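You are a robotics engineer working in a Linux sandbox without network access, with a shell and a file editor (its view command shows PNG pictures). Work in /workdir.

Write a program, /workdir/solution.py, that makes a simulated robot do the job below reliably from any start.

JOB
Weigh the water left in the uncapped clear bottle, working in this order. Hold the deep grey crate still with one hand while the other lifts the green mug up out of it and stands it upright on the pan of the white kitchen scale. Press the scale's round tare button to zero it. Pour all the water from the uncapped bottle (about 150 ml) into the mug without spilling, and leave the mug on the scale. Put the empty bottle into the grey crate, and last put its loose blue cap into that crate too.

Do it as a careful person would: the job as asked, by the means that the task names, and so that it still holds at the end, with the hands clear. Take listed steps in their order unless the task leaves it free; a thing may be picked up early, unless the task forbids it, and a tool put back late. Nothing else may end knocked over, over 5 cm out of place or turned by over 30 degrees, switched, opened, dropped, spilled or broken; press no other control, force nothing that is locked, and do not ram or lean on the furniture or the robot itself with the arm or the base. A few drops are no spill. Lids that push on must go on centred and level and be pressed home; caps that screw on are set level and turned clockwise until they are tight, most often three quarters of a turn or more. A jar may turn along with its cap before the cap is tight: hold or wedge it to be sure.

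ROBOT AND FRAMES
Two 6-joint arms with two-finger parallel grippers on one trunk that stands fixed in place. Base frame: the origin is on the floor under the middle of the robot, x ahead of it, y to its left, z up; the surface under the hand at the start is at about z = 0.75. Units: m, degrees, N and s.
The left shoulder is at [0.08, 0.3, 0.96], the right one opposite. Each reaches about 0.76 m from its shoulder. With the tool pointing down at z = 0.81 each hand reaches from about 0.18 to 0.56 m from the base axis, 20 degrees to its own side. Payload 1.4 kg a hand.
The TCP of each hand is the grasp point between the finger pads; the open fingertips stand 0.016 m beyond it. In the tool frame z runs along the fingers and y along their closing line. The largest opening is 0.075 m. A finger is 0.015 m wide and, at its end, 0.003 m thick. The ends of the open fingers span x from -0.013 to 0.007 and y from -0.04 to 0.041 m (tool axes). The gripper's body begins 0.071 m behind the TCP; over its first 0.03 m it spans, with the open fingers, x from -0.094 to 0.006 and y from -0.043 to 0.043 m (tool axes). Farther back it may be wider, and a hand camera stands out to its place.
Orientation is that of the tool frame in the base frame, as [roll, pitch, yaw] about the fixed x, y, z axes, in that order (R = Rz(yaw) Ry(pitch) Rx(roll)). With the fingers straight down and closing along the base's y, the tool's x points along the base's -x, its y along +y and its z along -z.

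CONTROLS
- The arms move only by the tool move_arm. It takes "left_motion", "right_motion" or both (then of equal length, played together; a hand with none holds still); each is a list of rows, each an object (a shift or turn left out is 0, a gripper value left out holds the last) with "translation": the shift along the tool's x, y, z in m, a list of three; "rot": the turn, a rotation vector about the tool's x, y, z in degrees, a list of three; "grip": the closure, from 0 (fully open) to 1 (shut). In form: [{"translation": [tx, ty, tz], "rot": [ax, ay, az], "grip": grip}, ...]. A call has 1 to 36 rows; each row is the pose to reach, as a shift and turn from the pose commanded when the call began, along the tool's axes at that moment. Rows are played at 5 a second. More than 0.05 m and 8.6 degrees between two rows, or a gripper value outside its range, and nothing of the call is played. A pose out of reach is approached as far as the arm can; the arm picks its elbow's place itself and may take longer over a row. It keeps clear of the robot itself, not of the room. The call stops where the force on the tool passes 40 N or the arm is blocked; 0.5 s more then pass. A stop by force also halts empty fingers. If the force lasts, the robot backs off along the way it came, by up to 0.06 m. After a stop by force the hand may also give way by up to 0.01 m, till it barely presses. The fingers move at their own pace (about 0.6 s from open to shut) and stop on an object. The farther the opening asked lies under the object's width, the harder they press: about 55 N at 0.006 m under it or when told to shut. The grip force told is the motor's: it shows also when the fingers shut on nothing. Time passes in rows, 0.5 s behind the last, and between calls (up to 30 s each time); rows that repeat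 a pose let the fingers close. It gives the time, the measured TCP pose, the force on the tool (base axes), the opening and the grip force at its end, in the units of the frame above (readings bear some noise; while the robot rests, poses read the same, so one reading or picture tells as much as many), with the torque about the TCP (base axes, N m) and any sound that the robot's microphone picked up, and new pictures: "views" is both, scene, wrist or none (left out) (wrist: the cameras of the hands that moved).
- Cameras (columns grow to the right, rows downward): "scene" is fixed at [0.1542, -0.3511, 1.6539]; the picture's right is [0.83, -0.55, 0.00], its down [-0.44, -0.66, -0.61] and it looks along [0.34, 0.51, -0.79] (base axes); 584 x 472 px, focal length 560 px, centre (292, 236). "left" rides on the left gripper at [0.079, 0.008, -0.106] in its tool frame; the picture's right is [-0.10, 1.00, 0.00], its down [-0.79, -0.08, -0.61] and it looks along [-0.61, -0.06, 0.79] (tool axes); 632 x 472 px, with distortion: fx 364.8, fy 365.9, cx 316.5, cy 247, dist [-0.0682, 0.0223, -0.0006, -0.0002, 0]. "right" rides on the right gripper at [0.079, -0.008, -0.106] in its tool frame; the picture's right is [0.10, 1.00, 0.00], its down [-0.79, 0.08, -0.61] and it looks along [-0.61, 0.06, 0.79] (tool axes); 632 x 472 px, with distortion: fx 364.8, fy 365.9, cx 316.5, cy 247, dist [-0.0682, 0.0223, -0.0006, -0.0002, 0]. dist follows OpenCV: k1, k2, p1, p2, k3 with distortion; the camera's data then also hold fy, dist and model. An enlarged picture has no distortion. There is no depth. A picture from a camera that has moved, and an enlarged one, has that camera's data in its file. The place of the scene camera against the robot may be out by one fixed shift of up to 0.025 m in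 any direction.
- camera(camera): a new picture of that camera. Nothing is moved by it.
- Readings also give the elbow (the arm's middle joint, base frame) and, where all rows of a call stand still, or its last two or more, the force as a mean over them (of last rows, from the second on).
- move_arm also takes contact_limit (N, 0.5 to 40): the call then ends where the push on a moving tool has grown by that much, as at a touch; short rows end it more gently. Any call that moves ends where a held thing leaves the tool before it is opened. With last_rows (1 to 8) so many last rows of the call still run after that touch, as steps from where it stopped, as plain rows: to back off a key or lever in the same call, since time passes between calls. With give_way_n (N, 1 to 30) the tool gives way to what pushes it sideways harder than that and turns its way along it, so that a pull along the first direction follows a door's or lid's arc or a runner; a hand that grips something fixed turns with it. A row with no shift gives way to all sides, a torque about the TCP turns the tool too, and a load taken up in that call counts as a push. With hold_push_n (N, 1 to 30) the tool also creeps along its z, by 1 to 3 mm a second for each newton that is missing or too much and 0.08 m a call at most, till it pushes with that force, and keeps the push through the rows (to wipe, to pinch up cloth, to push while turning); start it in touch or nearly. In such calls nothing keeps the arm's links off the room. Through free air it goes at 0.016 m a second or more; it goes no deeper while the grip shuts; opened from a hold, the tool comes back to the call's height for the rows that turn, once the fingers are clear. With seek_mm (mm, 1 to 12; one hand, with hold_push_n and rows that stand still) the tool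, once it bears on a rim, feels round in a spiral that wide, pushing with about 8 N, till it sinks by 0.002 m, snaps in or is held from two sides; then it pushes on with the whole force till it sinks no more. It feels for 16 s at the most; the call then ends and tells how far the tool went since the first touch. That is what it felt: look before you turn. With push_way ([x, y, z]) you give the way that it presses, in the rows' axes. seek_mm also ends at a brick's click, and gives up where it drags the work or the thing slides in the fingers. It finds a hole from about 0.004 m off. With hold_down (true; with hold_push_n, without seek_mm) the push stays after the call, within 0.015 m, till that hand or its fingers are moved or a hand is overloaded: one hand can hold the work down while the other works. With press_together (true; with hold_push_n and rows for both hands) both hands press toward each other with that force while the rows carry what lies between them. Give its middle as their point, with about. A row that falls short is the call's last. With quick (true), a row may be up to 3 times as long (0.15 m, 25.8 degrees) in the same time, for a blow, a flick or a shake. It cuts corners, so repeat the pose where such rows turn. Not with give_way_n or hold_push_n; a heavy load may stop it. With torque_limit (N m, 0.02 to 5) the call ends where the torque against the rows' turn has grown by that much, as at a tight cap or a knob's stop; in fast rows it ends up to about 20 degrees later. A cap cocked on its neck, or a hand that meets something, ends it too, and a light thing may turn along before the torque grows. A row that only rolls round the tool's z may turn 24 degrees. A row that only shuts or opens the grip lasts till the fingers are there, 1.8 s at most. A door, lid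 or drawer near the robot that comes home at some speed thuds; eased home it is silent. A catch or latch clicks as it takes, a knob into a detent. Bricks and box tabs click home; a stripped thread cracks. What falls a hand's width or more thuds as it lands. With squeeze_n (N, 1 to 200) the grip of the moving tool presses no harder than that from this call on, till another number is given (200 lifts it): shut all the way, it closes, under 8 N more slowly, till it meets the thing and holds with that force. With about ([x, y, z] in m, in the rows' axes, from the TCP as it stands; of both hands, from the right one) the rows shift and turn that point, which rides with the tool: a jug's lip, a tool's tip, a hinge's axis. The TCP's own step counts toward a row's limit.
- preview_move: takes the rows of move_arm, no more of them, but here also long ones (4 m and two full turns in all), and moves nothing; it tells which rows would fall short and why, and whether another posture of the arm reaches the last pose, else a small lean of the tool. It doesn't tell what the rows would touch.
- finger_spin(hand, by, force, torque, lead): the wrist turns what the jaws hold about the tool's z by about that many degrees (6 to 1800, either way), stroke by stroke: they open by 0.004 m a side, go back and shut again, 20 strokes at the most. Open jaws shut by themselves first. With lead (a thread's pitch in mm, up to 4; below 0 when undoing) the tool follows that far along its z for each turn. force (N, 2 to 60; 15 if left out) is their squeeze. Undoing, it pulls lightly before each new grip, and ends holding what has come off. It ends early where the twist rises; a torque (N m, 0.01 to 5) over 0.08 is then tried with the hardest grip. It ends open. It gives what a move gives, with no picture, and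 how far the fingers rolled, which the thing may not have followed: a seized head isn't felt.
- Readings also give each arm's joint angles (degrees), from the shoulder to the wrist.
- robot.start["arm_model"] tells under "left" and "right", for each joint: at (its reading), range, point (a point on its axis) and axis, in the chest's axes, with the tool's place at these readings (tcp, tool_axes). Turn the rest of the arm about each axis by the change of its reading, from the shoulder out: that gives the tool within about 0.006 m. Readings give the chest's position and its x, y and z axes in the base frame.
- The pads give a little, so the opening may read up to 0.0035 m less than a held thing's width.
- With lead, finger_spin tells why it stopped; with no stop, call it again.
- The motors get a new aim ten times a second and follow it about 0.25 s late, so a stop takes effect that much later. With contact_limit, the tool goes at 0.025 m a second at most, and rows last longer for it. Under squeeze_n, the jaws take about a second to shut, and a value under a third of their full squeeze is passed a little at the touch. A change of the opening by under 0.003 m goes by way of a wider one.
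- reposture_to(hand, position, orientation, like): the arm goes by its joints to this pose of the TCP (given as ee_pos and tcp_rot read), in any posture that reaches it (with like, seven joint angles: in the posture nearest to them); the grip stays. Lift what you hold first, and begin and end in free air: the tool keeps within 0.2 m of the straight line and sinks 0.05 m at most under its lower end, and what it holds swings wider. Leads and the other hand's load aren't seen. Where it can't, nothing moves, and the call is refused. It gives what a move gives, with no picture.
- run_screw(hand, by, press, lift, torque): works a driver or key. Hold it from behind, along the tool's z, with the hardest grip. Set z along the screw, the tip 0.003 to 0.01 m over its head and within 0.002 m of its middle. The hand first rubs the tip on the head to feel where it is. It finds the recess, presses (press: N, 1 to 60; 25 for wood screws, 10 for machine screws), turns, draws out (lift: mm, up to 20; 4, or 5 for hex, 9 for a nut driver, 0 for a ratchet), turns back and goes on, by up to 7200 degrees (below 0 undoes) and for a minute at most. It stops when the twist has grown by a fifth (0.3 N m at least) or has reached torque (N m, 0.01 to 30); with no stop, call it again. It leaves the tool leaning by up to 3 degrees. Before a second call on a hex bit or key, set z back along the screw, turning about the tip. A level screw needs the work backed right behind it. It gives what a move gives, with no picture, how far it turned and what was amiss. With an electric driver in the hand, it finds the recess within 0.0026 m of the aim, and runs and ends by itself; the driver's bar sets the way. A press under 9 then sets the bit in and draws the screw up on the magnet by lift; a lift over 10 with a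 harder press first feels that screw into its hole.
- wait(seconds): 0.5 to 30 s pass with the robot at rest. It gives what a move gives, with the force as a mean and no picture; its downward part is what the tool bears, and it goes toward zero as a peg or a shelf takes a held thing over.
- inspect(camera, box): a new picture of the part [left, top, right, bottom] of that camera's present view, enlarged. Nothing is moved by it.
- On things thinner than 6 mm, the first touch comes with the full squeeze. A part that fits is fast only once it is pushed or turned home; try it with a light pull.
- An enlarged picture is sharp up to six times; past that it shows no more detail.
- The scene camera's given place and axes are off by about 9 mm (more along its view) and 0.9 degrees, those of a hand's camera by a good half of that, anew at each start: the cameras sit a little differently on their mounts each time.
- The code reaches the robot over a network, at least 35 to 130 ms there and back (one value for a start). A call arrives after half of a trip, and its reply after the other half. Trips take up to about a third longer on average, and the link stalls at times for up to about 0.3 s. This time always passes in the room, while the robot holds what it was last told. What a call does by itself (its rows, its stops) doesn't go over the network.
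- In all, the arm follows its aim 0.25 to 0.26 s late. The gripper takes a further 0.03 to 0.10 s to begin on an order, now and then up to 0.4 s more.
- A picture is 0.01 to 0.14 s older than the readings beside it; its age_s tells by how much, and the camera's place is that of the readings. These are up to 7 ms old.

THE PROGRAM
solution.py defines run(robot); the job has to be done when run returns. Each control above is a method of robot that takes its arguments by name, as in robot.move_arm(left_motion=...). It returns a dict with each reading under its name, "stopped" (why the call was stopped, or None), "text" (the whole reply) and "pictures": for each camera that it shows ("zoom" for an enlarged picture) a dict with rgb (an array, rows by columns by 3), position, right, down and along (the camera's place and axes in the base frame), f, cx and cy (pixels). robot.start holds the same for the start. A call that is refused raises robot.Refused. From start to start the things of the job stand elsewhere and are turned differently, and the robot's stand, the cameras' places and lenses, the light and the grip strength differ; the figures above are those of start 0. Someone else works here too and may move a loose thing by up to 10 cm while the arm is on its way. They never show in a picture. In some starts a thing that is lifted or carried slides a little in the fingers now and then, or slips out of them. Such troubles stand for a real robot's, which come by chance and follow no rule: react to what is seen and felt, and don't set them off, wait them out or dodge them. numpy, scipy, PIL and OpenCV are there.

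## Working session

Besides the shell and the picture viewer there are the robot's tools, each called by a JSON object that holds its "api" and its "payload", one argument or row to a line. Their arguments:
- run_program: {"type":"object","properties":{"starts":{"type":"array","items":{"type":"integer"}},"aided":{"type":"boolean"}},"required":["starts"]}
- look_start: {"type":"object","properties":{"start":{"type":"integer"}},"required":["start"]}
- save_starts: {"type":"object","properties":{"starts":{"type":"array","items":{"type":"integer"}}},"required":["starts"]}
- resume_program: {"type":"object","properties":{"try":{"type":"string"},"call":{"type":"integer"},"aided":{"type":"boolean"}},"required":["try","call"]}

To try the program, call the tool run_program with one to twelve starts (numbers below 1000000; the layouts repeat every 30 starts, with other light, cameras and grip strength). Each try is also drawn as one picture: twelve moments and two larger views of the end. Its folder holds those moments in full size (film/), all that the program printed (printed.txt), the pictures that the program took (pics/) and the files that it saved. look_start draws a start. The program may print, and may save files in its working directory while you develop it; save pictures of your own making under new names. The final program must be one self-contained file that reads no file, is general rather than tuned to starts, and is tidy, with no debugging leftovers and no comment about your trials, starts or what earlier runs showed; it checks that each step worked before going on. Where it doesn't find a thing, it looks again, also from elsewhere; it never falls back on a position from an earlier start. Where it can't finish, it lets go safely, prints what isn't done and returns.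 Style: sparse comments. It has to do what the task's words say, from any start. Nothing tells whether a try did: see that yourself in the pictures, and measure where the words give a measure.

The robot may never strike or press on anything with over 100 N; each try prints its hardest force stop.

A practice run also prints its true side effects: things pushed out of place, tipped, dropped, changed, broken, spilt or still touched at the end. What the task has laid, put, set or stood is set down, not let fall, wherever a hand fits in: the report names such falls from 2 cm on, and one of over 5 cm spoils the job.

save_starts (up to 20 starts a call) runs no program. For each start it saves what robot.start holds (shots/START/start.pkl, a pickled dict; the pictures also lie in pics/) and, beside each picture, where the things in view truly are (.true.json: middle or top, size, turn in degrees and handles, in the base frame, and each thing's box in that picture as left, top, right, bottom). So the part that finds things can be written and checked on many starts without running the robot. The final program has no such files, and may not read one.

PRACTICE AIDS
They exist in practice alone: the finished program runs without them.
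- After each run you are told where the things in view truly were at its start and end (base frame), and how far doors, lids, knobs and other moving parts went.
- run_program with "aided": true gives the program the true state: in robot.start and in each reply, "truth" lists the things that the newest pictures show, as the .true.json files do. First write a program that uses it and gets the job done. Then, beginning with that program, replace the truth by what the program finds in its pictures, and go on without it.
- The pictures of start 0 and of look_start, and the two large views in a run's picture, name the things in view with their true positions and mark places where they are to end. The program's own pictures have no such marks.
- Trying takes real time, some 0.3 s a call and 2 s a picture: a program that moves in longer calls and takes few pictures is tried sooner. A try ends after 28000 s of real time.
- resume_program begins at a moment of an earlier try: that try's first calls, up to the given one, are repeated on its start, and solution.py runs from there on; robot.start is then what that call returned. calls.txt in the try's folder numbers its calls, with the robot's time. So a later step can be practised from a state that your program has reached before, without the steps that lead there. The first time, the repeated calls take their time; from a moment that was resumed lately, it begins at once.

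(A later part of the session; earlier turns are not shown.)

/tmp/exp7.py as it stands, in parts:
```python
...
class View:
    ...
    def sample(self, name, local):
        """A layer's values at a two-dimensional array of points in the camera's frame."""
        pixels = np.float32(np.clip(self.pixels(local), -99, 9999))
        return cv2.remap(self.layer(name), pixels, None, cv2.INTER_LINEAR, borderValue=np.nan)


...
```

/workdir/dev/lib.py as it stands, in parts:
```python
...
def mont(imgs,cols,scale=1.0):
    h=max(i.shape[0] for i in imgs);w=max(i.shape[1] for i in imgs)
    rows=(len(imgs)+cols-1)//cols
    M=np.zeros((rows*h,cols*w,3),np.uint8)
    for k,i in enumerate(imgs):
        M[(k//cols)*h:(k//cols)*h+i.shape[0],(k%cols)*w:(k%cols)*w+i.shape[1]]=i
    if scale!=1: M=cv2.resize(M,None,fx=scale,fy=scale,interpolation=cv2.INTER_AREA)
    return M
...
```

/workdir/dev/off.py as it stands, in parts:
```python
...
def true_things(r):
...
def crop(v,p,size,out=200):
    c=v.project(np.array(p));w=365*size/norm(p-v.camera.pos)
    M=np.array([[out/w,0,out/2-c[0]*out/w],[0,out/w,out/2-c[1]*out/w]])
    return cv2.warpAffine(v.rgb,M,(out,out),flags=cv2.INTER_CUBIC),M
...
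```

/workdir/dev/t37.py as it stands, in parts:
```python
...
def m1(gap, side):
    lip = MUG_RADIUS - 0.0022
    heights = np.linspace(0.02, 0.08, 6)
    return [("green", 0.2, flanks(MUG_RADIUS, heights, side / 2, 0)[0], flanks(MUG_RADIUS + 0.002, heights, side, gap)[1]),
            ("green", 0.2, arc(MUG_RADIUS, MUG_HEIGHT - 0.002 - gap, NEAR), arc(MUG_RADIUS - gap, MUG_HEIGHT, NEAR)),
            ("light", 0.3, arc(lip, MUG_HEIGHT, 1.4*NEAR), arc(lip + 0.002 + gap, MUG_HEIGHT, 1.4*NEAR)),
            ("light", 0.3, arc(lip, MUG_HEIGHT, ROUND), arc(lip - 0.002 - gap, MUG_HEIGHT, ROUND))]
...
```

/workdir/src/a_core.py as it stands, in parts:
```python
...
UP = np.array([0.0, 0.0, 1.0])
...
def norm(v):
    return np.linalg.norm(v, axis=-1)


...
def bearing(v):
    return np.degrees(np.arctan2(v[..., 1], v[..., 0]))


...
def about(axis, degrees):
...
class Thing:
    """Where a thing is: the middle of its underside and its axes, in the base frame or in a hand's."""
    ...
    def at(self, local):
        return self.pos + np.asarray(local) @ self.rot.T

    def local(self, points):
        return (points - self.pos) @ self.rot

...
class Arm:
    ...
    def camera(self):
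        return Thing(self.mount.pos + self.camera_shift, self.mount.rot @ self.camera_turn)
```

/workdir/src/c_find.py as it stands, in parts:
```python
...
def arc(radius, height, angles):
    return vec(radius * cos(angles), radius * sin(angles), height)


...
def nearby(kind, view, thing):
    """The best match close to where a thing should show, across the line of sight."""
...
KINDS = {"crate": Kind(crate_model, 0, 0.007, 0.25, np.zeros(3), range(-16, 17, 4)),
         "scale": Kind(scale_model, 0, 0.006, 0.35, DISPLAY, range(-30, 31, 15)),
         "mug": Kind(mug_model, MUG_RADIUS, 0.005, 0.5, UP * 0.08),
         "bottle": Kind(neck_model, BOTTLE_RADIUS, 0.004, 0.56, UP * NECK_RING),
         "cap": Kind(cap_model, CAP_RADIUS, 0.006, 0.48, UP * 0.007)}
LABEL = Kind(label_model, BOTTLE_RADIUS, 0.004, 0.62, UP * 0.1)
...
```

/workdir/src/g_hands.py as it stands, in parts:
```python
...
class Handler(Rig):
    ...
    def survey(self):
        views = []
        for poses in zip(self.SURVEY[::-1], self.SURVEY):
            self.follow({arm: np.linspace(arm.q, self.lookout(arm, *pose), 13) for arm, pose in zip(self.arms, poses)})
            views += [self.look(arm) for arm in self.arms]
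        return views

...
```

```bash
cd /workdir; for s in 45 69; do echo == $s; cat runs/015_start$s/trace.txt | cut -c1-150; done
```

```text
== 45
34 spot crate True [508, 227, 750] s0.45 n20
34 spot scale True [479, -60, 750] s0.67 n20 err[-1, 0, 0]
34 spot mug True [481, 199, 762] s0.88 n20 err[0, -1, 0]
34 spot bottle True [398, -238, 750] s0.90 n20 err[0, -1, 0]
34 spot cap True [607, -180, 750] s0.81 n20 err[-3, 0, 0]
35 choose right crate_rim h-0 t73 [-128, -143, 165]
37 confirm crate True s0.45
44 take w10.6 f30.2
45 choose left mug_rim h-30 t35 [18, 30, 83]
47 confirm mug True s0.84 err[-1, -1, 0]
52 take w6.6 f49.4
53 play STOP stopped in row 13 (left hand): the held thing left the tool; the commanded pose is now the measured one
53 FAILURE in pick a move was stopped: stopped in row 13 (left hand): the held thing left the tool; the commanded pose is now the measured one
57 free left
62 free right
94 spot crate True [508, 226, 750] s0.41 n20
94 spot scale True [478, -60, 750] s0.65 n20 err[-2, 0, 0]
94 spot mug True [509, 228, 762] s0.86 n20 err[-1, -2, 0]
94 spot bottle True [400, -238, 750] s0.84 n20 err[2, -1, 0]
94 spot cap True [607, -180, 750] s0.82 n20 err[-3, 0, 0]
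95 choose right crate_rim h-0 t73 [-128, -143, 165]
97 confirm crate True s0.41
103 take w10.4 f30.7
104 choose left mug_rim h-20 t40 [12, 33, 83]
106 confirm mug False s0.86 err[-77, -50, 0]
111 spot mug True [584, 276, 762] s0.68 n2 err[-2, -2, 0]
111 choose left mug_rim h10 t40 [6, -34, 83]
113 confirm mug True s0.47 err[-3, -1, -1]
116 take w6.8 f51.4
117 play STOP stopped in row 14 (left hand): the held thing left the tool; the commanded pose is now the measured one
117 FAILURE in pick a move was stopped: stopped in row 14 (left hand): the held thing left the tool; the commanded pose is now the measured one
121 free left
126 free right
158 spot crate True [508, 228, 750] s0.44 n20
158 spot scale True [479, -60, 750] s0.65 n20 err[-1, 0, 0]
158 spot mug True [600, 237, 762] s0.77 n20 err[-3, -1, 0]
158 spot bottle True [400, -237, 750] s0.88 n20 err[2, 0, 0]
158 spot cap True [607, -180, 750] s0.83 n20 err[-3, 0, 0]
159 choose right crate_rim h-0 t73 [-128, -143, 165]
161 confirm crate True s0.44
168 take w10.5 f30.2
169 choose left mug_rim h-10 t40 [6, 34, 83]
171 confirm mug True s0.71 err[-3, -1, -1]
181 take w9.1 f39.1
183 check_load mug w9.0 s0.71 lean6 true5 err[10, -14, -2]
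185 check_load mug w8.1 s0.71 lean5 true2 err[11, -8, 2]
190 press_down h14 t39 off[-1, -1, 11] cmd[0, 0, 7] F[1.7, -1.0, -2.3]
193 confirm mug True s0.57 err[0, -1, 1]
198 confirm bottle True s0.93 err[2, 1, 0]
199 choose left tare_button h-101 t20 [-89, -51, 37]
201 confirm scale True s0.38 err[-1, -2, 0]
211 press_down h-101 t20 off[-1, 1, -2] cmd[0, 0, -13] F[-2.0, 3.1, 5.7]
216 read_display [0]
217 choose right bottle_body h50 t65 [1, 2, 85]
219 confirm bottle True s0.59 err[0, 2, 2]
222 take w59.4 f38.0
225 check_load bottle w59.4 s0.98 lean2 true2 err[1, 3, 2]
227 confirm mug True s0.74 err[-4, 0, -1]
229 confirm mug True s0.79 err[-3, 0, 0]
230 check_load bottle w59.4 s0.92 lean39 true40 err[-1, 2, -2]
232 check_load bottle w59.4 s0.83 lean59 true59 err[0, 1, -2]
234 check_load bottle w59.4 s0.73 lean75 true75 err[0, 1, -4]
237 check_load bottle w59.4 s0.82 lean87 true87 err[0, -1, -3]
239 check_load bottle w59.4 s0.91 lean93 true93 err[1, -2, -3]
241 check_load bottle w59.0 s0.87 lean99 true99 err[1, -2, -2]
243 check_load bottle w59.0 s0.86 lean105 true106 err[2, -2, -3]
245 check_load bottle w59.0 s0.87 lean111 true112 err[2, -2, -3]
248 check_load bottle w59.0 s0.85 lean124 true125 err[2, -2, -2]
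252 check_load bottle w58.9 s0.89 lean1 true2 err[2, 4, 2]
259 press_down h72 t65 off[2, 1, 2] cmd[0, 0, -5] F[-1.1, -0.5, 7.2]
262 confirm bottle True s0.55 err[1, 5, 2]
266 read_display [154]
267 choose right bottle_neck h10 t55 [-4, -1, 200]
269 confirm bottle True s1.00 err[2, 0, 1]
276 take w26.1 f23.7
278 check_load bottle w26.1 s1.00 lean0 true0 err[1, -1, -2]
280 check_load bottle w26.2 s1.00 lean1 true1 err[4, 1, -1]
287 press_down h70 t55 off[3, 3, -2] cmd[0, 0, -9] F[1.9, 0.7, 3.0]
290 confirm bottle True s1.00 err[3, 4, 2]
291 choose right cap_sides h-20 t20 [-5, 2, 19]
293 confirm cap True s0.72 err[-3, 0, 0]
295 take w30.6 f16.9
297 check_load cap w30.6 s0.72 lean0 true1 err[-1, -2, 0]
299 check_load cap w30.6 s0.72 lean0 true1 err[-1, -2, 3]
307 press_down h-20 t20 off[2, 0, 3] cmd[0, 0, -5] F[-0.8, -0.3, 7.1]
310 confirm cap True s0.69 err[-1, -1, 1]
312 choose left cap_sides h-60 t35 [-5, 8, 19]
314 confirm cap True s0.95 err[-3, -3, 2]
318 take w31.1 f18.4
320 check_load cap w31.1 s0.95 lean1 true1 err[-1, -1, 2]
322 check_load cap w31.1 s0.95 lean2 true2 err[2, 0, -3]
333 press_down h-30 t35 off[-1, 0, -3] cmd[0, 0, -9] F[-1.3, 0.8, 6.2]
336 confirm cap True s0.72 err[-1, 0, 0]
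== 69
34 spot crate True [506, 178, 750] s0.41 n20
34 spot scale True [478, -109, 750] s0.64 n20 err[-2, 1, 0]
34 spot mug True [479, 149, 762] s0.76 n20 err[-2, -1, 0]
34 spot bottle True [442, -251, 750] s0.87 n20 err[-1, 1, 0]
34 spot cap True [606, -228, 750] s0.72 n20 err[-4, 2, 0]
35 choose right crate_rim h-0 t77 [-116, -143, 165]
37 confirm crate True s0.41
42 take w10.1 f27.8
43 choose left mug_rim h-40 t40 [22, 27, 83]
45 confirm mug True s0.82 err[-3, 0, -1]
47 take w6.7 f46.9
49 check_load mug w6.6 s0.82 lean3 true2 err[1, -2, 1]
51 check_load mug w6.6 s0.82 lean3 true3 err[0, -2, 1]
57 press_down h10 t40 off[1, -1, 11] cmd[0, 0, 7] F[1.9, -3.0, -1.9]
60 confirm mug False s0.00 err[-6, -5, 0]
65 spot mug True [476, -82, 768] s0.76 n2 err[-1, -3, 0]
70 confirm bottle True s0.89 err[0, 0, 0]
71 choose left tare_button h-97 t20 [-90, -56, 38]
73 confirm scale True s0.44 err[-2, 0, 1]
85 press_down h-97 t20 off[1, 0, -3] cmd[0, 0, -13] F[-1.2, 2.5, 2.9]
89 read_display [0]
90 choose right bottle_body h60 t65 [1, 2, 85]
92 confirm bottle True s0.56 err[2, -1, -2]
95 take w58.9 f40.0
98 check_load bottle w58.9 s0.98 lean1 true2 err[2, 1, 1]
100 confirm mug True s0.75 err[0, -2, 0]
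102 confirm mug True s0.75 err[0, -2, 0]
103 check_load bottle w58.9 s0.95 lean40 true40 err[1, 4, -3]
105 check_load bottle w58.8 s0.90 lean59 true60 err[0, 2, -3]
107 check_load bottle w58.9 s0.84 lean75 true75 err[0, 3, -4]
110 check_load bottle w58.9 s0.89 lean87 true87 err[1, 1, -5]
112 check_load bottle w58.8 s0.93 lean93 true94 err[0, 1, -4]
114 check_load bottle w58.7 s0.93 lean99 true100 err[0, 2, -4]
116 check_load bottle w58.4 s0.94 lean105 true106 err[1, 2, -6]
118 check_load bottle w58.4 s0.95 lean111 true112 err[1, 2, -6]
121 check_load bottle w58.4 s0.95 lean124 true125 err[0, 2, -6]
126 check_load bottle w58.3 s0.95 lean1 true1 err[3, 2, 0]
136 press_down h-51 t65 off[2, -1, -2] cmd[0, 0, -9] F[-1.6, -0.2, 6.5]
139 confirm bottle False s0.00 err[1, 0, 0]
144 spot bottle False [398, -273, 750] s0.00 n2 err[1, 0, 0]
144 FAILURE in find the bottle is not to be seen
145 free left
147 free right
179 spot crate True [504, 177, 750] s0.51 n20
179 spot scale True [478, -108, 750] s0.64 n20 err[-2, 2, 0]
179 spot mug True [476, -80, 768] s0.74 n20 err[-2, 0, 0]
179 spot bottle True [399, -271, 750] s0.87 n20 err[2, 2, 0]
179 spot cap True [607, -228, 750] s0.75 n20 err[-3, 2, 0]
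181 read_display [155]
182 choose right bottle_neck h-40 t60 [-3, 3, 200]
184 confirm bottle True s1.00 err[1, 2, 0]
188 take w25.0 f20.6
190 check_load bottle w25.0 s1.00 lean1 true1 err[2, 2, -1]
193 check_load bottle w24.7 s1.00 lean0 true1 err[1, 2, -1]
201 press_down h80 t60 off[2, 1, -2] cmd[0, 0, -9] F[-0.6, -0.4, 3.1]
204 confirm bottle True s1.00 err[2, 5, 0]
205 choose right cap_sides h-30 t15 [-3, 2, 19]
207 confirm cap True s0.67 err[-1, 3, 1]
213 take w30.6 f16.2
215 check_load cap w30.6 s0.67 lean0 true0 err[5, 8, 1]
217 check_load cap w30.6 s0.67 lean1 true1 err[-5, 6, 4]
223 press_down h-1 t14 off[-2, -1, 2] cmd[0, 0, -5] F[-1.3, -2.0, 11.2]
226 confirm cap True s0.66 err[-2, 3, 2]
228 choose left cap_sides h0 t15 [-4, 0, 19]
230 confirm cap True s0.70 err[-4, -3, 1]
237 take w30.8 f16.1
239 check_load cap w30.8 s0.70 lean1 true1 err[-2, -6, 2]
241 check_load cap w30.8 s0.70 lean11 true11 err[-2, -3, -3]
248 press_down h-30 t15 off[2, 0, 13] cmd[0, 0, 7] F[-1.3, 0.3, 1.5]
251 confirm cap True s0.66 err[-2, 0, -2]
```

```bash
cd /workdir; for s in 65 77; do echo == $s; cat runs/015_start$s/trace.txt | cut -c1-150; done; grep -h "press_down" runs/015_start{47,60}/trace.txt
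```

```text
== 65
34 spot crate True [466, 276, 750] s0.45 n20
34 spot scale True [428, -10, 750] s0.64 n20 err[-2, 0, 0]
34 spot mug True [433, 248, 762] s0.87 n20 err[-1, -1, 0]
34 spot bottle True [488, -168, 750] s0.96 n20 err[0, 1, 0]
34 spot cap True [558, -130, 750] s0.81 n20 err[-2, 0, 0]
35 choose right crate_rim h89 t73 [-194, -75, 165]
37 confirm crate True s0.45
42 take w10.0 f29.3
43 choose left mug_rim h-90 t15 [35, 0, 83]
45 confirm mug True s0.66 err[-2, -1, 0]
49 take w6.5 f47.3
51 check_load mug w6.5 s0.66 lean17 true16 err[9, -8, 1]
54 check_load mug w6.5 s0.66 lean2 true1 err[0, 9, -1]
63 press_down h42 t15 off[2, -1, 5] cmd[0, 0, -1] F[0.4, -0.3, -1.6]
66 confirm mug True s0.50 err[0, -2, 2]
71 confirm bottle True s0.84 err[-1, 1, -1]
72 choose left tare_button h-100 t10 [-86, -57, 38]
74 confirm scale True s0.49 err[-2, -1, 0]
86 press_down h-100 t10 off[0, -3, -2] cmd[0, 0, -13] F[0.8, 0.1, 5.4]
90 read_display [0]
91 choose right bottle_body h20 t65 [2, 1, 85]
93 confirm bottle True s0.82 err[-1, 0, -3]
95 take w58.2 f41.0
98 check_load bottle w58.2 s0.99 lean3 true3 err[0, 1, -1]
100 confirm mug True s0.80 err[-1, -1, 1]
102 confirm mug True s0.82 err[-1, -2, 1]
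103 check_load bottle w58.2 s0.98 lean40 true41 err[2, -1, 1]
105 check_load bottle w58.2 s0.79 lean59 true60 err[1, -1, 2]
107 check_load bottle w58.1 s0.75 lean75 true74 err[1, -1, 2]
111 check_load bottle w58.1 s0.75 lean88 true86 err[1, -3, 3]
113 check_load bottle w58.1 s0.86 lean93 true90 err[1, -2, 1]
115 check_load bottle w58.1 s0.88 lean99 true96 err[1, -1, 2]
117 check_load bottle w57.9 s0.86 lean98 true103 err[-1, 3, -1]
119 check_load bottle w57.9 s0.87 lean111 true116 err[-1, 3, -1]
122 check_load bottle w57.9 s0.87 lean124 true129 err[-1, 3, -2]
126 check_load bottle w57.9 s0.94 lean1 true7 err[1, -1, 3]
132 press_down h79 t59 off[0, 1, 4] cmd[0, 0, -1] F[0.4, -1.2, 4.6]
135 confirm bottle False s0.00 err[1, 9, 0]
140 spot bottle False [345, -169, 750] s0.00 n2 err[1, 9, 0]
140 FAILURE in find the bottle is not to be seen
141 free left
143 free right
175 spot crate True [466, 276, 750] s0.49 n20
175 spot scale True [430, -10, 750] s0.62 n20 err[0, 0, 0]
175 spot mug True [454, -10, 768] s0.76 n20 err[2, 0, 0]
175 spot bottle True [347, -178, 750] s0.92 n20 err[3, 0, 0]
175 spot cap True [559, -130, 750] s0.80 n20 err[-1, 0, 0]
180 read_display [None, 155]
181 choose right bottle_neck h50 t60 [-3, -3, 200]
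183 confirm bottle True s1.00 err[3, 0, 1]
189 take w26.5 f25.3
191 check_load bottle w26.5 s1.00 lean1 true1 err[2, 0, -2]
193 check_load bottle w26.5 s1.00 lean0 true1 err[3, 2, -2]
203 press_down h70 t60 off[2, 2, -2] cmd[0, 0, -9] F[-0.1, 0.8, 2.5]
206 confirm bottle True s1.00 err[2, 1, 2]
207 choose right cap_sides h90 t40 [0, -11, 18]
209 confirm cap True s0.95 err[-2, -1, -2]
216 take w30.7 f20.1
218 check_load cap w30.7 s0.95 lean1 true1 err[-1, 0, -1]
220 check_load cap w30.7 s0.95 lean0 true0 err[-3, -1, 2]
226 press_down h90 t40 off[0, 0, 2] cmd[0, 0, -5] F[-2.8, -1.4, 9.0]
229 confirm cap True s0.95 err[-3, 0, 2]
231 choose left cap_sides h-90 t15 [0, 4, 19]
233 confirm cap True s0.74 err[-2, -1, 3]
240 take w30.4 f20.0
242 check_load cap w30.4 s0.74 lean0 true0 err[-2, -2, 4]
244 check_load cap w30.4 s0.74 lean0 true1 err[1, 0, 0]
250 press_down h-50 t15 off[-1, 0, 0] cmd[0, 0, -5] F[-1.2, 0.7, 5.1]
253 confirm cap True s0.51 err[-3, 1, -1]
== 77
34 spot crate True [556, 178, 750] s0.44 n20 err[-4, -2, 0]
34 spot scale True [528, -110, 750] s0.67 n20 err[-2, 0, 0]
34 spot mug True [529, 150, 762] s0.83 n20 err[-2, 0, 0]
34 spot bottle True [426, -252, 750] s0.79 n20 err[-1, -1, 0]
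34 spot cap True [656, -230, 750] s0.73 n20 err[-4, 0, 0]
35 choose right crate_rim h90 t60 [-194, -94, 165]
37 confirm crate True s0.44 err[-4, -2, 0]
39 take w10.2 f30.2
40 choose left mug_rim h-30 t35 [17, 30, 83]
42 confirm mug False s0.83 err[53, -14, 0]
47 spot mug True [473, 164, 762] s0.74 n2 err[-3, 0, 0]
47 choose left mug_rim h-50 t10 [27, 22, 83]
49 confirm mug True s0.69 err[-3, 0, 0]
54 take w7.0 f47.8
56 check_load mug w7.0 s0.69 lean21 true20 err[-2, 8, -4]
59 FAILURE in put there is no room to set the mug down
62 check_load mug w7.0 s0.69 lean19 true19 err[-5, 6, -5]
72 press_down h-34 t10 off[1, 0, -1] cmd[0, 0, -5] F[-0.2, 0.1, 0.4]
75 confirm mug True s0.46 err[-4, 3, 4]
77 free left
78 free right
110 spot crate True [557, 177, 750] s0.50 n20 err[-2, -3, 0]
110 spot scale True [529, -110, 750] s0.62 n20 err[-1, 0, 0]
110 spot mug True [519, 154, 762] s0.81 n20 err[-1, -1, 0]
110 spot bottle True [428, -252, 750] s0.73 n20 err[1, -1, 0]
110 spot cap True [657, -229, 750] s0.75 n20 err[-3, 1, 0]
111 choose right crate_rim h90 t60 [-194, -94, 165]
113 confirm crate True s0.50 err[-2, -3, 0]
117 take w9.8 f31.4
118 choose left mug_rim h-40 t40 [22, 27, 83]
120 confirm mug True s0.89 err[0, -1, 0]
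124 take w7.1 f49.4
126 check_load mug w6.9 s0.89 lean3 true2 err[0, 0, 1]
131 check_load mug w6.9 s0.89 lean3 true2 err[0, -1, 2]
141 press_down h-8 t40 off[-1, -2, 2] cmd[0, 0, -5] F[3.7, -3.6, 1.2]
144 confirm mug True s0.63 err[-1, -2, 1]
146 confirm bottle True s0.86 err[0, -1, 0]
147 choose right tare_button h50 t40 [-94, -51, 36]
149 confirm scale True s0.50 err[0, -2, -1]
157 press_down h50 t40 off[5, 1, -4] cmd[0, 0, -13] F[-3.4, -1.6, 7.0]
161 read_display [0]
162 choose right bottle_body h50 t65 [1, 2, 85]
164 confirm bottle True s0.72 err[0, 0, -1]
171 take w58.1 f40.7
174 check_load bottle w58.4 s0.82 lean2 true0 err[1, 1, 0]
176 confirm mug True s0.81 err[-1, -3, 2]
178 confirm mug True s0.77 err[-1, -3, 2]
179 check_load bottle w58.4 s0.79 lean40 true39 err[2, 1, -4]
181 check_load bottle w58.4 s0.72 lean59 true58 err[1, -1, -3]
183 check_load bottle w58.4 s0.65 lean75 true74 err[3, -1, -4]
187 check_load bottle w58.4 s0.72 lean87 true86 err[3, -2, -3]
189 check_load bottle w58.4 s0.75 lean85 true88 err[0, -1, -2]
191 check_load bottle w58.0 s0.75 lean99 true102 err[0, 0, -2]
193 check_load bottle w57.9 s0.77 lean105 true111 err[-1, 1, -2]
195 check_load bottle w57.9 s0.79 lean112 true117 err[0, 0, -3]
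198 check_load bottle w57.9 s0.83 lean124 true129 err[0, 1, -3]
202 check_load bottle w57.9 s0.83 lean1 true9 err[-3, -1, 2]
208 press_down h64 t57 off[0, 1, 3] cmd[0, 0, -1] F[-0.9, -1.6, 3.9]
211 confirm bottle False s0.00 err[0, 14, 0]
216 spot bottle True [447, -284, 750] s0.75 n2 err[2, 0, 0]
218 read_display [154]
219 choose right bottle_neck h0 t55 [-4, 0, 200]
221 confirm bottle True s0.99 err[1, -1, -1]
225 take w24.7 f21.6
227 check_load bottle w24.7 s0.99 lean0 true0 err[2, -1, -1]
229 check_load bottle w24.7 s0.99 lean0 true1 err[3, 1, 0]
235 press_down h60 t55 off[2, 1, 0] cmd[0, 0, -5] F[0.4, -0.1, 1.7]
238 confirm bottle True s1.00 err[2, 1, 0]
239 choose right cap_sides h60 t40 [-5, -9, 18]
241 confirm cap True s0.95 err[-1, -2, -3]
251 take w30.6 f16.4
253 check_load cap w30.6 s0.95 lean0 true1 err[1, -2, 1]
255 check_load cap w30.6 s0.95 lean0 true0 err[-2, -2, 3]
260 press_down h40 t40 off[4, 2, 3] cmd[0, 0, -1] F[-0.9, 0.9, 4.1]
263 confirm cap True s0.95 err[-2, -1, 1]
265 choose left cap_sides h0 t20 [-5, 0, 19]
267 confirm cap True s0.75 err[-2, 0, 2]
274 take w30.7 f16.2
276 check_load cap w30.7 s0.75 lean1 true1 err[1, -3, 5]
278 check_load cap w30.7 s0.75 lean8 true7 err[2, -2, 1]
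286 press_down h-40 t20 off[1, 0, 2] cmd[0, 0, -5] F[2.2, 0.2, 4.7]
289 confirm cap True s0.69 err[1, 0, -1]
61 press_down h-10 t35 off[0, 0, 4] cmd[0, 0, -1] F[-1.2, 1.3, -2.2]
77 press_down h59 t50 off[9, 5, -3] cmd[0, 0, -13] F[-0.6, 0.6, 4.2]
130 press_down h-60 t65 off[2, -1, -1] cmd[0, 0, -9] F[-1.5, -0.5, 3.5]
158 press_down h60 t55 off[0, 1, 0] cmd[0, 0, -5] F[0.3, -0.3, 3.2]
183 press_down h20 t30 off[0, 2, 3] cmd[0, 0, -5] F[-2.6, -2.3, 9.0]
207 press_down h-40 t25 off[2, 2, 1] cmd[0, 0, -5] F[0.7, -0.6, 3.5]
56 press_down h0 t35 off[1, -1, 11] cmd[0, 0, 7] F[1.3, -0.7, -1.8]
80 press_down h-69 t50 off[4, -5, 0] cmd[0, 0, -9] F[-1.7, 1.2, 3.5]
133 press_down h-40 t65 off[2, 1, 0] cmd[0, 0, -5] F[-1.2, -1.1, 5.0]
159 press_down h70 t65 off[-1, 3, 0] cmd[0, 0, -5] F[-0.6, -1.5, 2.8]
183 press_down h70 t40 off[1, 3, -2] cmd[0, 0, -9] F[-2.2, -0.6, 6.9]
209 press_down h-30 t25 off[0, -1, -3] cmd[0, 0, -9] F[-2.9, -0.1, 3.3]
```

```bash
cd /workdir; cat dev/off.py dev/views.py; python - <<'E'
import pickle
def load(p):
    f=open(p,'rb');L=[]
    while True:
        try:L.append(pickle.load(f))
        except EOFError:return L
L=load('runs/015_start69/log.pkl')
for i,(n,k,r) in enumerate(L):
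    if r.get('stopped'): print(i,n,{a:(b if not isinstance(b,list) else len(b)) for a,b in k.items()},r['stopped'],r['text'][:900])
L=load('runs/015_start45/log.pkl')
for i in (52,53,116,117):
    n,k,r=L[i];print(i,n,r['text'][:700]); print(len(k.get('left_motion',[])))
E
cat runs/015_start69/printed.txt; ls runs/015_start69
```

```text
import sys,time,warnings
from dev.lib import *
warnings.simplefilter('ignore')
for _f in sorted(glob.glob('/workdir/src/[a-y]*.py')): exec(compile(open(_f).read(),_f,'exec'))
def replay(run):
    L=load(run);s=L[0][2];arms=[Arm(h,s) for h in('left','right')];V=[];last=None
    for i,(n,k,r) in enumerate(L):
        if 't' in r and 'left_joint angles' in r:
            for a in arms: a.read(r)
        for c,p in (r.get('pictures') or {}).items():
            c2=k.get('camera') if c=='zoom' else c
            if c2!='scene':
                v=View(p,arms[c2=='right']);v.i=i;v.zoom=c=='zoom';v.reply=r;V.append(v)
    return L,arms,V
def fmt(x): return [np.round(k*Arm.SPREAD*([1]*9+[1000]*6+[1,1]),1) for k in x.reshape(2,-1)]
def survey(run):
    L,arms,V=replay(run);V=[v for v in V if v.i>0]
    if not os.path.exists(run+'/x.pkl'): pickle.dump(calibrate(arms,V[:20]),open(run+'/x.pkl','wb'))
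    x=pickle.load(open(run+'/x.pkl','rb'))
    for a,e in zip(arms,x.reshape(2,-1)): a.set_errors(e*a.SPREAD)
    for v in V: v.place()
    return L,arms,V
def true_things(r):
    T={}
    for t in r['truth']:
        if 'centre' in t: T[t['name']]=t
    o={}
    for k,n,dy in(('crate','spare crate',0),('scale','kitchen scale',90),('mug','mug',0),('bottle','water bottle',0),('cap','lid',0)):
        if n in T:
            t=T[n];o[k]=Thing(vec(*t['centre'][:2],t['foot_top_z'][0]),about('z',float(t['yaw']+dy)))
            if k=='mug': o[k].pos=o[k].at([-0.019,0,0])
    return o
def crop(v,p,size,out=200):
    c=v.project(np.array(p));w=365*size/norm(p-v.camera.pos)
    M=np.array([[out/w,0,out/2-c[0]*out/w],[0,out/w,out/2-c[1]*out/w]])
    return cv2.warpAffine(v.rgb,M,(out,out),flags=cv2.INTER_CUBIC),M
def sees(v,p):
    c=v.project(np.array(p)).round().astype(int);return 0<=c[0]<632 and 0<=c[1]<472 and v.free()[c[1],c[0]]
# montage of the pictures of a run: views.py run first last [cols scale]
from dev.lib import *
import sys
L=load(sys.argv[1]);a,b=int(sys.argv[2]),int(sys.argv[3]);I=[lab(p['rgb'],f"{i} {k.get('camera',c)}") for i,(n,k,r) in enumerate(L) if a<=i<=b for c,p in (r.get('pictures') or {}).items()]
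cv2.imwrite('pics/m.png',mont(I,int(sys.argv[4]) if len(sys.argv)>4 else 3,float(sys.argv[5]) if len(sys.argv)>5 else .6));print(len(I))
224 move_arm {'right_motion': 3, 'squeeze_n': 200} stopped in row 1 (right hand): the force on the tool passed its limit at 40 N (the readings are from after the stop); the commanded pose is now the measured one t: 457.2
left_ee_pos: [0.4087, 0.3595, 1.0392]
left_tcp_rot: [-177.3, 34.5, 126.8]
left_ft_force: [0.6, -0.6, 1.0]
left_mean force: [-0.31, -0.25, -0.07]
left_moment: [-0.01, 0.01, -0.01]
left_gripper_width: 0.0751
left_grasp_force: 0.0
left_joint angles: [-19.0, 13.5, 0.0, 77.0, 80.6, 56.4, -70.4]
left_elbow: [0.1355, 0.3264, 1.2159]
right_ee_pos: [0.3143, -0.1322, 0.7741]
right_tcp_rot: [178.9, 19.6, -179.9]
right_ft_force: [1.1, -0.9, 1.5]
right_mean force: [-1.89, -1.81, 12.71]
right_moment: [-0.06, -0.01, 0.01]
right_gripper_width: 0.0435
right_grasp_force: 0.0
right_joint angles: [34.4, 19.2, 0.0, 134.5, 9.3, 99.9, 32.7]
right_elbow: [0.1466, -0.2419, 1.2084]
right joints allow a turn about the tool's z of: [80.0, -160.0]
chest position: [-0.0001, -0.0, 0.9599]
chest axes: [[1.0, 0.0, 0.0], [0.0, 1.0, 0.0], [0.0, 0.0, 1.0]]
stops so far: 1, the hardest at 40 N
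stopped in row 1 (rig
52 move_arm t: 100.3
left_ee_pos: [0.4999, 0.2278, 0.8429]
left_tcp_rot: [-178.2, 34.4, 151.9]
left_ft_force: [-3.6, 0.2, 0.0]
left_mean force: [-4.2, 0.85, 0.44]
left_moment: [-0.03, 0.02, 0.02]
left_gripper_width: 0.0066
left_grasp_force: 49.4
left_joint angles: [5.9, 26.5, 0.0, 107.9, 13.8, 76.1, -18.7]
left_elbow: [0.1995, 0.2864, 1.1981]
right_ee_pos: [0.3763, 0.0898, 0.9182]
right_tcp_rot: [169.8, 73.7, 170.0]
right_ft_force: [-1.2, -1.2, 0.6]
right_mean force: [-1.16, -1.77, 0.76]
right_moment: [0.34, 0.12, 0.24]
right_gripper_width: 0.0105
right_grasp_force: 30.5
right_joint angles: [66.4, 29.7, 0.0, 107.8, -12.5, 151.2, 34.5]
right_elbow: [0.1196, -0.1618, 1.1881]
left joints allow a turn about
3
53 move_arm t: 103.5
left_ee_pos: [0.5013, 0.229, 0.9657]
left_tcp_rot: [-179.0, 34.7, 151.5]
left_ft_force: [1.4, 0.4, 1.1]
left_moment: [0.05, 0.04, 0.05]
left_gripper_width: 0.0
left_grasp_force: 0.0
left_joint angles: [5.9, 18.2, 0.0, 90.3, 39.2, 76.5, -18.9]
left_elbow: [0.1645, 0.2874, 1.2125]
right_ee_pos: [0.3761, 0.0905, 0.9187]
right_tcp_rot: [167.2, 73.6, 167.4]
right_ft_force: [-1.0, -0.8, 0.3]
right_moment: [0.29, 0.11, 0.17]
right_gripper_width: 0.01
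right_grasp_force: 28.1
right_joint angles: [66.4, 29.7, 0.0, 107.8, -12.6, 151.2, 35.2]
right_elbow: [0.1196, -0.1618, 1.1881]
left joints allow a turn about the tool's z of: [100.0, -140.0]
chest position: [-0.0001, -0.0003, 0.9602]
chest ax
19
116 move_arm t: 241.4
left_ee_pos: [0.5926, 0.2441, 0.8411]
left_tcp_rot: [-179.7, 38.8, -168.8]
left_ft_force: [-3.3, 0.0, 0.2]
left_mean force: [-3.79, -0.15, 0.65]
left_moment: [0.06, 0.02, 0.08]
left_gripper_width: 0.0068
left_grasp_force: 51.4
left_joint angles: [8.4, 41.1, 0.0, 86.5, 15.2, 101.8, 15.5]
left_elbow: [0.2521, 0.2726, 1.1575]
right_ee_pos: [0.3743, 0.0909, 0.9213]
right_tcp_rot: [168.4, 72.9, 169.1]
right_ft_force: [-0.4, 0.7, 0.2]
right_mean force: [0.18, 0.6, 0.09]
right_moment: [0.21, -0.03, 0.0]
right_gripper_width: 0.0103
right_grasp_force: 29.7
right_joint angles: [66.5, 29.0, 0.0, 107.5, -10.8, 150.5, 35.6]
right_elbow: [0.1187, -0.167, 1.1921]
left joints allow a turn about the
3
117 move_arm t: 244.7
left_ee_pos: [0.5907, 0.2443, 0.9732]
left_tcp_rot: [-179.5, 38.5, -169.4]
left_ft_force: [5.3, -1.2, 2.7]
left_moment: [0.01, 0.08, -0.07]
left_gripper_width: 0.0001
left_grasp_force: 0.1
left_joint angles: [8.2, 34.8, 0.0, 66.0, 42.0, 101.1, 14.9]
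left_elbow: [0.2299, 0.2761, 1.1764]
right_ee_pos: [0.3745, 0.0909, 0.9208]
right_tcp_rot: [166.7, 72.8, 167.2]
right_ft_force: [-1.6, -1.1, 0.8]
right_moment: [0.41, 0.11, 0.21]
right_gripper_width: 0.0102
right_grasp_force: 29.3
right_joint angles: [66.4, 29.0, 0.0, 107.5, -10.8, 150.5, 36.2]
right_elbow: [0.1187, -0.167, 1.1921]
left joints allow a turn about the tool's z of: [130.0, -100.0]
chest position: [-0.0002, -0.0003, 0.9602]

19
Trouble: the bottle is not to be seen.
Done. The water in the mug weighs 155 g.
calls.txt
film
film.png
log.pkl
pics
printed.txt
solution.py
state_orient_179.pkl
state_orient_34.pkl
state_stand_mug_69.pkl
state_stow_bottle_204.pkl
state_tare_89.pkl
trace.txt
```

```bash
cd /workdir; python -m dev.views runs/015_start69 139 144 3 0.7; cp pics/m.png pics/m1.png; python -m dev.views runs/015_start65 135 140 3 0.7; python - <<'E'
import cv2,numpy as np
a,b=cv2.imread('pics/m1.png'),cv2.imread('pics/m.png');cv2.imwrite('pics/m.png',np.vstack([a,b]))
E
cat dev/t30.py
```

```text
3
3
from dev.t29 import *
for run in sys.argv[1:]:
    try: c=cases(run)
    except Exception as e: print(run,'skip',e);continue
    if not c: continue
    ref,held,views=c;kind=imprint(ref,held.carried_to(*ref.hand));o=''
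    for v in views:
        f=track(kind,v,held.carried_to(*v.hand));held=f.seen_from(*v.hand)
        o+='%.2f/%2.0f/%d '%(f.score,*err(f,v))
    print(run[5:],o)
```

View /workdir/pics/m.png

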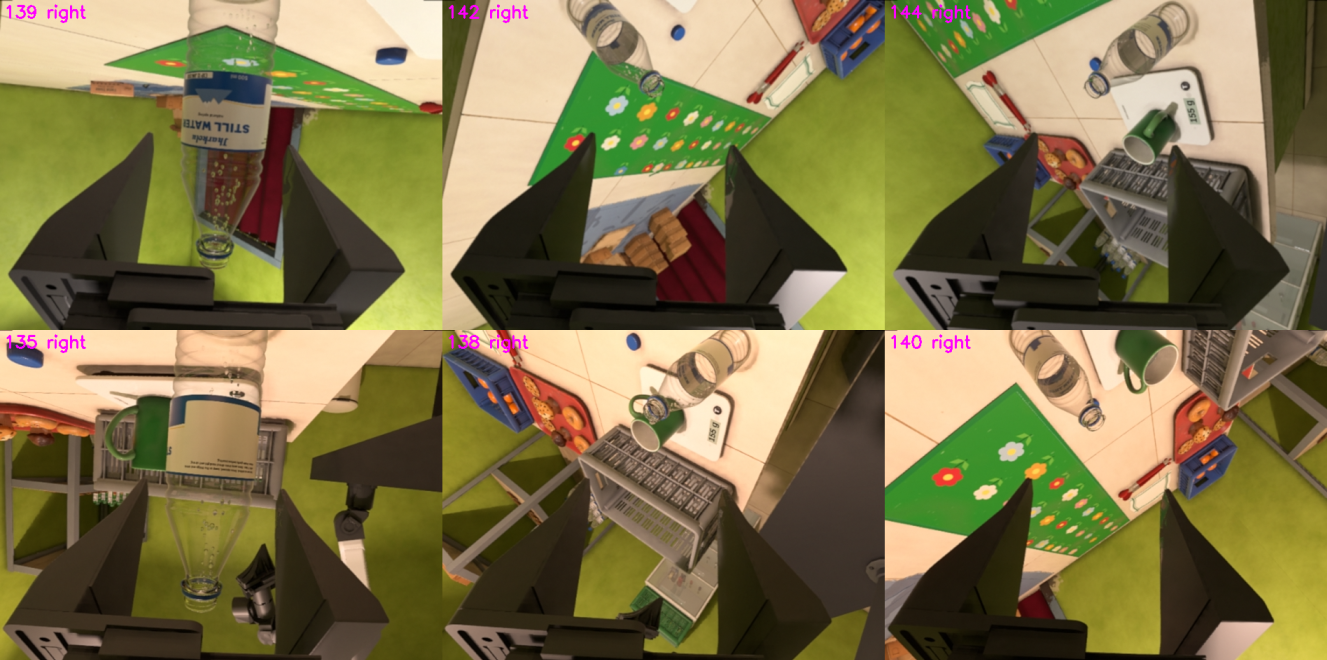

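```bash
cd /workdir; cat dev/t29.py | head -40; cat > dev/t41.py <<'E'
from dev.off import *
# close-ups of a standing bottle at the body grip: scores of the label and neck kinds, true and displaced
rng=np.random.default_rng(0)
for run in sys.argv[1:]:
    try: L,arms,V=survey(run)
    except Exception as e: print(run,'skip');continue
    o=''
    for v in V[20:]:
        if v.zoom or v.arm.side>0 or v.width<.07 or not v.reply.get('truth'): continue
        T=true_things(v.reply)
        if 'bottle' not in T: continue
        b=T['bottle']
        if norm(b.at(UP*.09)-v.hand[0])>.1: continue
        for k in (LABEL,KINDS['bottle']):
            f=nearby(k,v,b)
            junk=max(nearby(k,v,Thing(b.pos+arc(rng.uniform(.03,.1),0,a),b.rot)).score for a in np.arange(0,360,45.))
            o+=f' {f.score:.2f}({norm(f.pos-b.pos)*1000:.0f}) j{junk:.2f}'
        o+=' |'
    print(run[5:],o,flush=True)
E
(python -m dev.t41 runs/014* > /tmp/a.txt &); python -m dev.t41 runs/015*; sleep 5; cat /tmp/a.txt
```

```text
from dev.off import *
def cases(run):
    L,arms,V=survey(run);V={v.i:v for v in V};a=arms[1]
    tr=[l.split() for l in open(run+'/trace.txt')]
    ids=[int(l[0]) for l in tr if l[1:3]==['check_load','bottle'] and l[3][:2] in('w5','w6')][:11]
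    if not ids: return
    h=max(int(l[0]) for l in tr if l[1:3]==['confirm','bottle'] and int(l[0])<ids[0]);g=[int(l[0]) for l in tr if l[1]=='take' and h<int(l[0])][0]
    T=nearby(LABEL,V[h],true_things(V[h].reply)['bottle'])
    held=T.seen_from(*a.pose(a.chain.angles(np.array(L[g-1][2]['right_joint angles']))))
    return V[g+1],held,[V[i] for i in ids]
def err(f,v):
    t=[t for t in v.reply['truth'] if t['name']=='water bottle'][0]
    return f.lean-t['tilt'],norm(f.at(UP*.1065)-t['centre'])*1000
if __name__=='__main__':
  for run in sys.argv[1:]:
    c=cases(run)
    if not c: continue
    ref,held,views=c;kind=imprint(ref,held.carried_to(*ref.hand));print(run)
    o1=o2=''
    for v in views:
        b=held.carried_to(*v.hand);s0=best_pose(kind,[v],b.pos[None],b.rot,.0015)[0].score
        f=track(kind,v,b)
        o1+='%.2f/%3.0f/%d  '%(s0,*err(b,v));o2+='%.2f/%3.0f/%d  '%(f.score,*err(f,v))
    print(' fixed',o1);print(' track',o2)
015_start45  0.60(1) j0.33 0.29(8) j0.37 | 0.58(2) j0.27 0.50(5) j0.24 |
015_start47  0.68(1) j0.40 0.37(1) j0.49 | 0.78(2) j0.39 0.76(2) j0.38 |
015_start49  0.68(1) j0.23 0.37(5) j0.13 | 0.73(1) j0.26 0.77(2) j0.26 |
015_start60  0.62(1) j0.30 0.48(2) j0.32 | 0.65(1) j0.40 0.26(4) j0.55 |
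015_start61  0.59(1) j0.36 0.26(2) j0.14 | 0.66(1) j0.30 0.46(1) j0.43 |
015_start65  0.86(3) j0.23 0.98(3) j0.14 | 0.75(2) j0.28 0.72(3) j0.40 |
015_start69  0.56(2) j0.40 0.33(8) j0.72 | 0.49(5) j0.23 0.21(7) j0.45 |
015_start70  0.72(2) j0.20 0.52(8) j0.20 | 0.67(2) j0.20 0.56(8) j0.23 |
015_start72  0.54(2) j0.38 0.56(15) j0.45 | 0.52(1) j0.35 0.55(16) j0.37 |
015_start76  0.62(2) j0.43 0.33(6) j0.26 | 0.66(2) j0.34 0.61(7) j0.19 |
015_start77  0.71(2) j0.38 0.79(2) j0.60 | 0.79(2) j0.25 1.00(2) j0.85 |
014_start3  0.65(1) j0.21 0.39(5) j0.20 | 0.78(1) j0.24 0.99(1) j0.32 |
014_start31  0.62(2) j0.37 0.29(8) j0.42 | 0.59(1) j0.41 0.20(11) j0.42 |
014_start32  0.57(1) j0.26 0.33(5) j0.14 | 0.62(1) j0.19 0.33(2) j0.45 |
014_start33  0.62(1) j0.39 0.44(13) j0.47 | 0.61(1) j0.41 0.27(2) j0.56 |
014_start34  0.88(1) j0.33 0.97(1) j0.14 | 0.82(1) j0.45 0.98(0) j0.29 |
014_start35  0.86(1) j0.29 0.94(1) j0.21 | 0.90(1) j0.26 0.98(1) j0.53 |
014_start36  0.60(1) j0.37 0.22(6) j0.18 | 0.72(1) j0.39 0.52(6) j0.71 |
014_start37  0.79(1) j0.18 0.51(0) j0.31 | 0.68(1) j0.24 0.54(1) j0.34 |
014_start39  0.64(4) j0.40 0.33(8) j0.38 | 0.62(3) j0.18 0.28(10) j0.39 |
014_start40  0.63(1) j0.49 0.31(8) j0.34 | 0.57(2) j0.33 0.29(7) j0.39 |
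014_start43  0.77(2) j0.29 0.62(8) j0.41 | 0.66(1) j0.22 0.44(2) j0.55 |
014_start44  0.58(1) j0.26 0.50(6) j0.23 | 0.75(2) j0.27 0.72(1) j0.42 |
```

```bash
cd /workdir; cat dev/t36.py; cat > dev/t42.py <<'E'
from dev.off import *
def groups(kind,view,t,gap=.0015):
    eye=t.local(view.camera.pos);rot=t.rot@about('z',bearing(eye));side=np.degrees(np.arccos(min(kind.radius/norm(eye[:2]),.9)))
    o=[]
    for layer,c,*pair in kind.model(gap,side):
        m,l=(view.sample(layer,view.camera.local(t.pos+p@rot.T)[None]) for p in pair);s=np.tanh((m-l)/c)
        o.append(np.nan_to_num(s if c>0 else 1.5*abs(s)-.5).mean())
    return np.array(o)
if __name__=='__main__':
  I=[]
  for run in sys.argv[1:]:
    L,arms,V=survey(run)
    for v in V[20:]:
        if v.zoom or v.arm.side>0 or v.width<.07 or not v.reply.get('truth'): continue
        T=true_things(v.reply)
        if 'bottle' not in T: continue
        b=T['bottle']
        if norm(b.at(UP*.09)-v.hand[0])>.1: continue
        f=nearby(LABEL,v,b);print(run[5:],v.i,f'{f.score:.2f}',np.round(groups(LABEL,v,f),2))
        I.append(lab(crop(v,f.at(UP*.2),.06,200)[0],f'{run[-2:]}:{v.i}'))
  cv2.imwrite('pics/m.png',mont(I,6,1))
E
python -m dev.t42 runs/015*{45,60,61,65,69,72,76,77} runs/014*{31,40}
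```

```text
from dev.off import *
def terms(kind,view,th,gap=.0015):
    return [round(float(likeness(lambda g,s:[kind.model(g,s)[i]],kind.radius,view,th.pos[None],th.rot[None],gap)[0]),2) for i in range(len(kind.model(.001,80)))]
def overlay(kind,view,th,size,gap=.0015):
    im,M=crop(view,th.at(kind.pivot),size,300);eye=th.local(view.camera.pos);rot=th.rot@about('z',bearing(eye));side=np.degrees(np.arccos(min(kind.radius/norm(eye[:2]),.9)))
    for _,_,a,b in kind.model(gap,side):
        for P,c in((a,(255,0,0)),(b,(255,255,0))):
            for p in view.project(th.pos+P@rot.T)@M[:,:2].T+M[:,2]: cv2.circle(im,tuple(p.round().astype(int).tolist()),1,c,-1)
    return im
if __name__=='__main__':
    name,size=sys.argv[1],float(sys.argv[2]);ims=[]
    for a in sys.argv[3:]:
        run,ids=a.split(':');L,arms,V=survey('runs/'+run);V={v.i:v for v in V}
        for i in map(int,ids.split(',')):
            v=V[i];T=true_things(v.reply)
            if name not in T: print(run,i,'not in truth');T={name:last}
            th=last=T[name];k=KINDS[name];f=nearby(k,v,th)
            print(run,i,'d%.2f'%norm(v.camera.pos-th.at(k.pivot)),'s%.2f'%f.score,((f.pos-th.pos)*1000).round(),terms(k,v,f))
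            ims.append(overlay(k,v,f,size))
    ims+=[ims[0]*0]*(-len(ims)%4)
    cv2.imwrite('pics/m.png',np.vstack([np.hstack(ims[i:i+4]) for i in range(0,len(ims),4)])[...,::-1])
015_start45 219 0.60 [0.96 0.94 0.92 0.99 0.71 0.66 0.   0.   0.  ]
015_start45 262 0.58 [0.97 0.83 0.87 0.98 0.77 0.38 0.   0.   0.34]
015_start60 90 0.62 [0.92 0.86 0.95 0.99 0.73 0.05 0.   0.4  0.97]
015_start60 136 0.65 [0.96 0.96 0.92 0.99 0.74 0.62 0.   0.46 0.04]
015_start61 94 0.59 [0.97 0.95 0.62 0.97 0.66 0.86 0.   0.   0.  ]
015_start61 138 0.66 [0.96 0.87 0.73 0.93 0.69 0.64 0.24 0.6  0.1 ]
015_start65 93 0.86 [0.93 0.95 0.72 0.98 0.82 0.89 0.62 0.87 0.98]
015_start65 135 0.75 [0.85 0.83 0.92 0.99 0.74 0.72 0.   0.75 0.99]
015_start69 92 0.56 [0.45 0.73 0.87 0.98 0.96 0.67 0.   0.   0.  ]
015_start69 139 0.49 [0.72 0.87 0.77 0.95 0.55 0.46 0.   0.   0.  ]
015_start72 88 0.54 [0.41 0.76 0.87 0.98 0.84 0.64 0.   0.   0.  ]
015_start72 133 0.52 [0.39 0.86 0.88 0.98 0.64 0.63 0.   0.   0.  ]
015_start76 87 0.62 [0.97 0.9  0.89 0.98 0.9  0.58 0.   0.   0.15]
015_start76 132 0.66 [0.97 0.86 0.84 0.94 0.76 0.6  0.   0.12 0.93]
015_start77 164 0.71 [0.35 0.81 0.89 0.97 0.69 0.5  0.37 0.99 1.  ]
015_start77 211 0.79 [0.47 0.89 0.93 0.99 0.83 0.31 1.   1.   0.99]
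014_start31 136 0.62 [0.97 0.98 0.82 0.99 0.61 0.89 0.   0.   0.  ]
014_start31 185 0.59 [0.94 0.91 0.81 0.98 0.76 0.66 0.   0.   0.  ]
014_start40 97 0.63 [0.97 0.98 0.89 0.99 0.79 0.78 0.   0.   0.  ]
014_start40 141 0.57 [ 0.9   0.89  0.91  0.99  0.69  0.61  0.    0.   -0.09]
```

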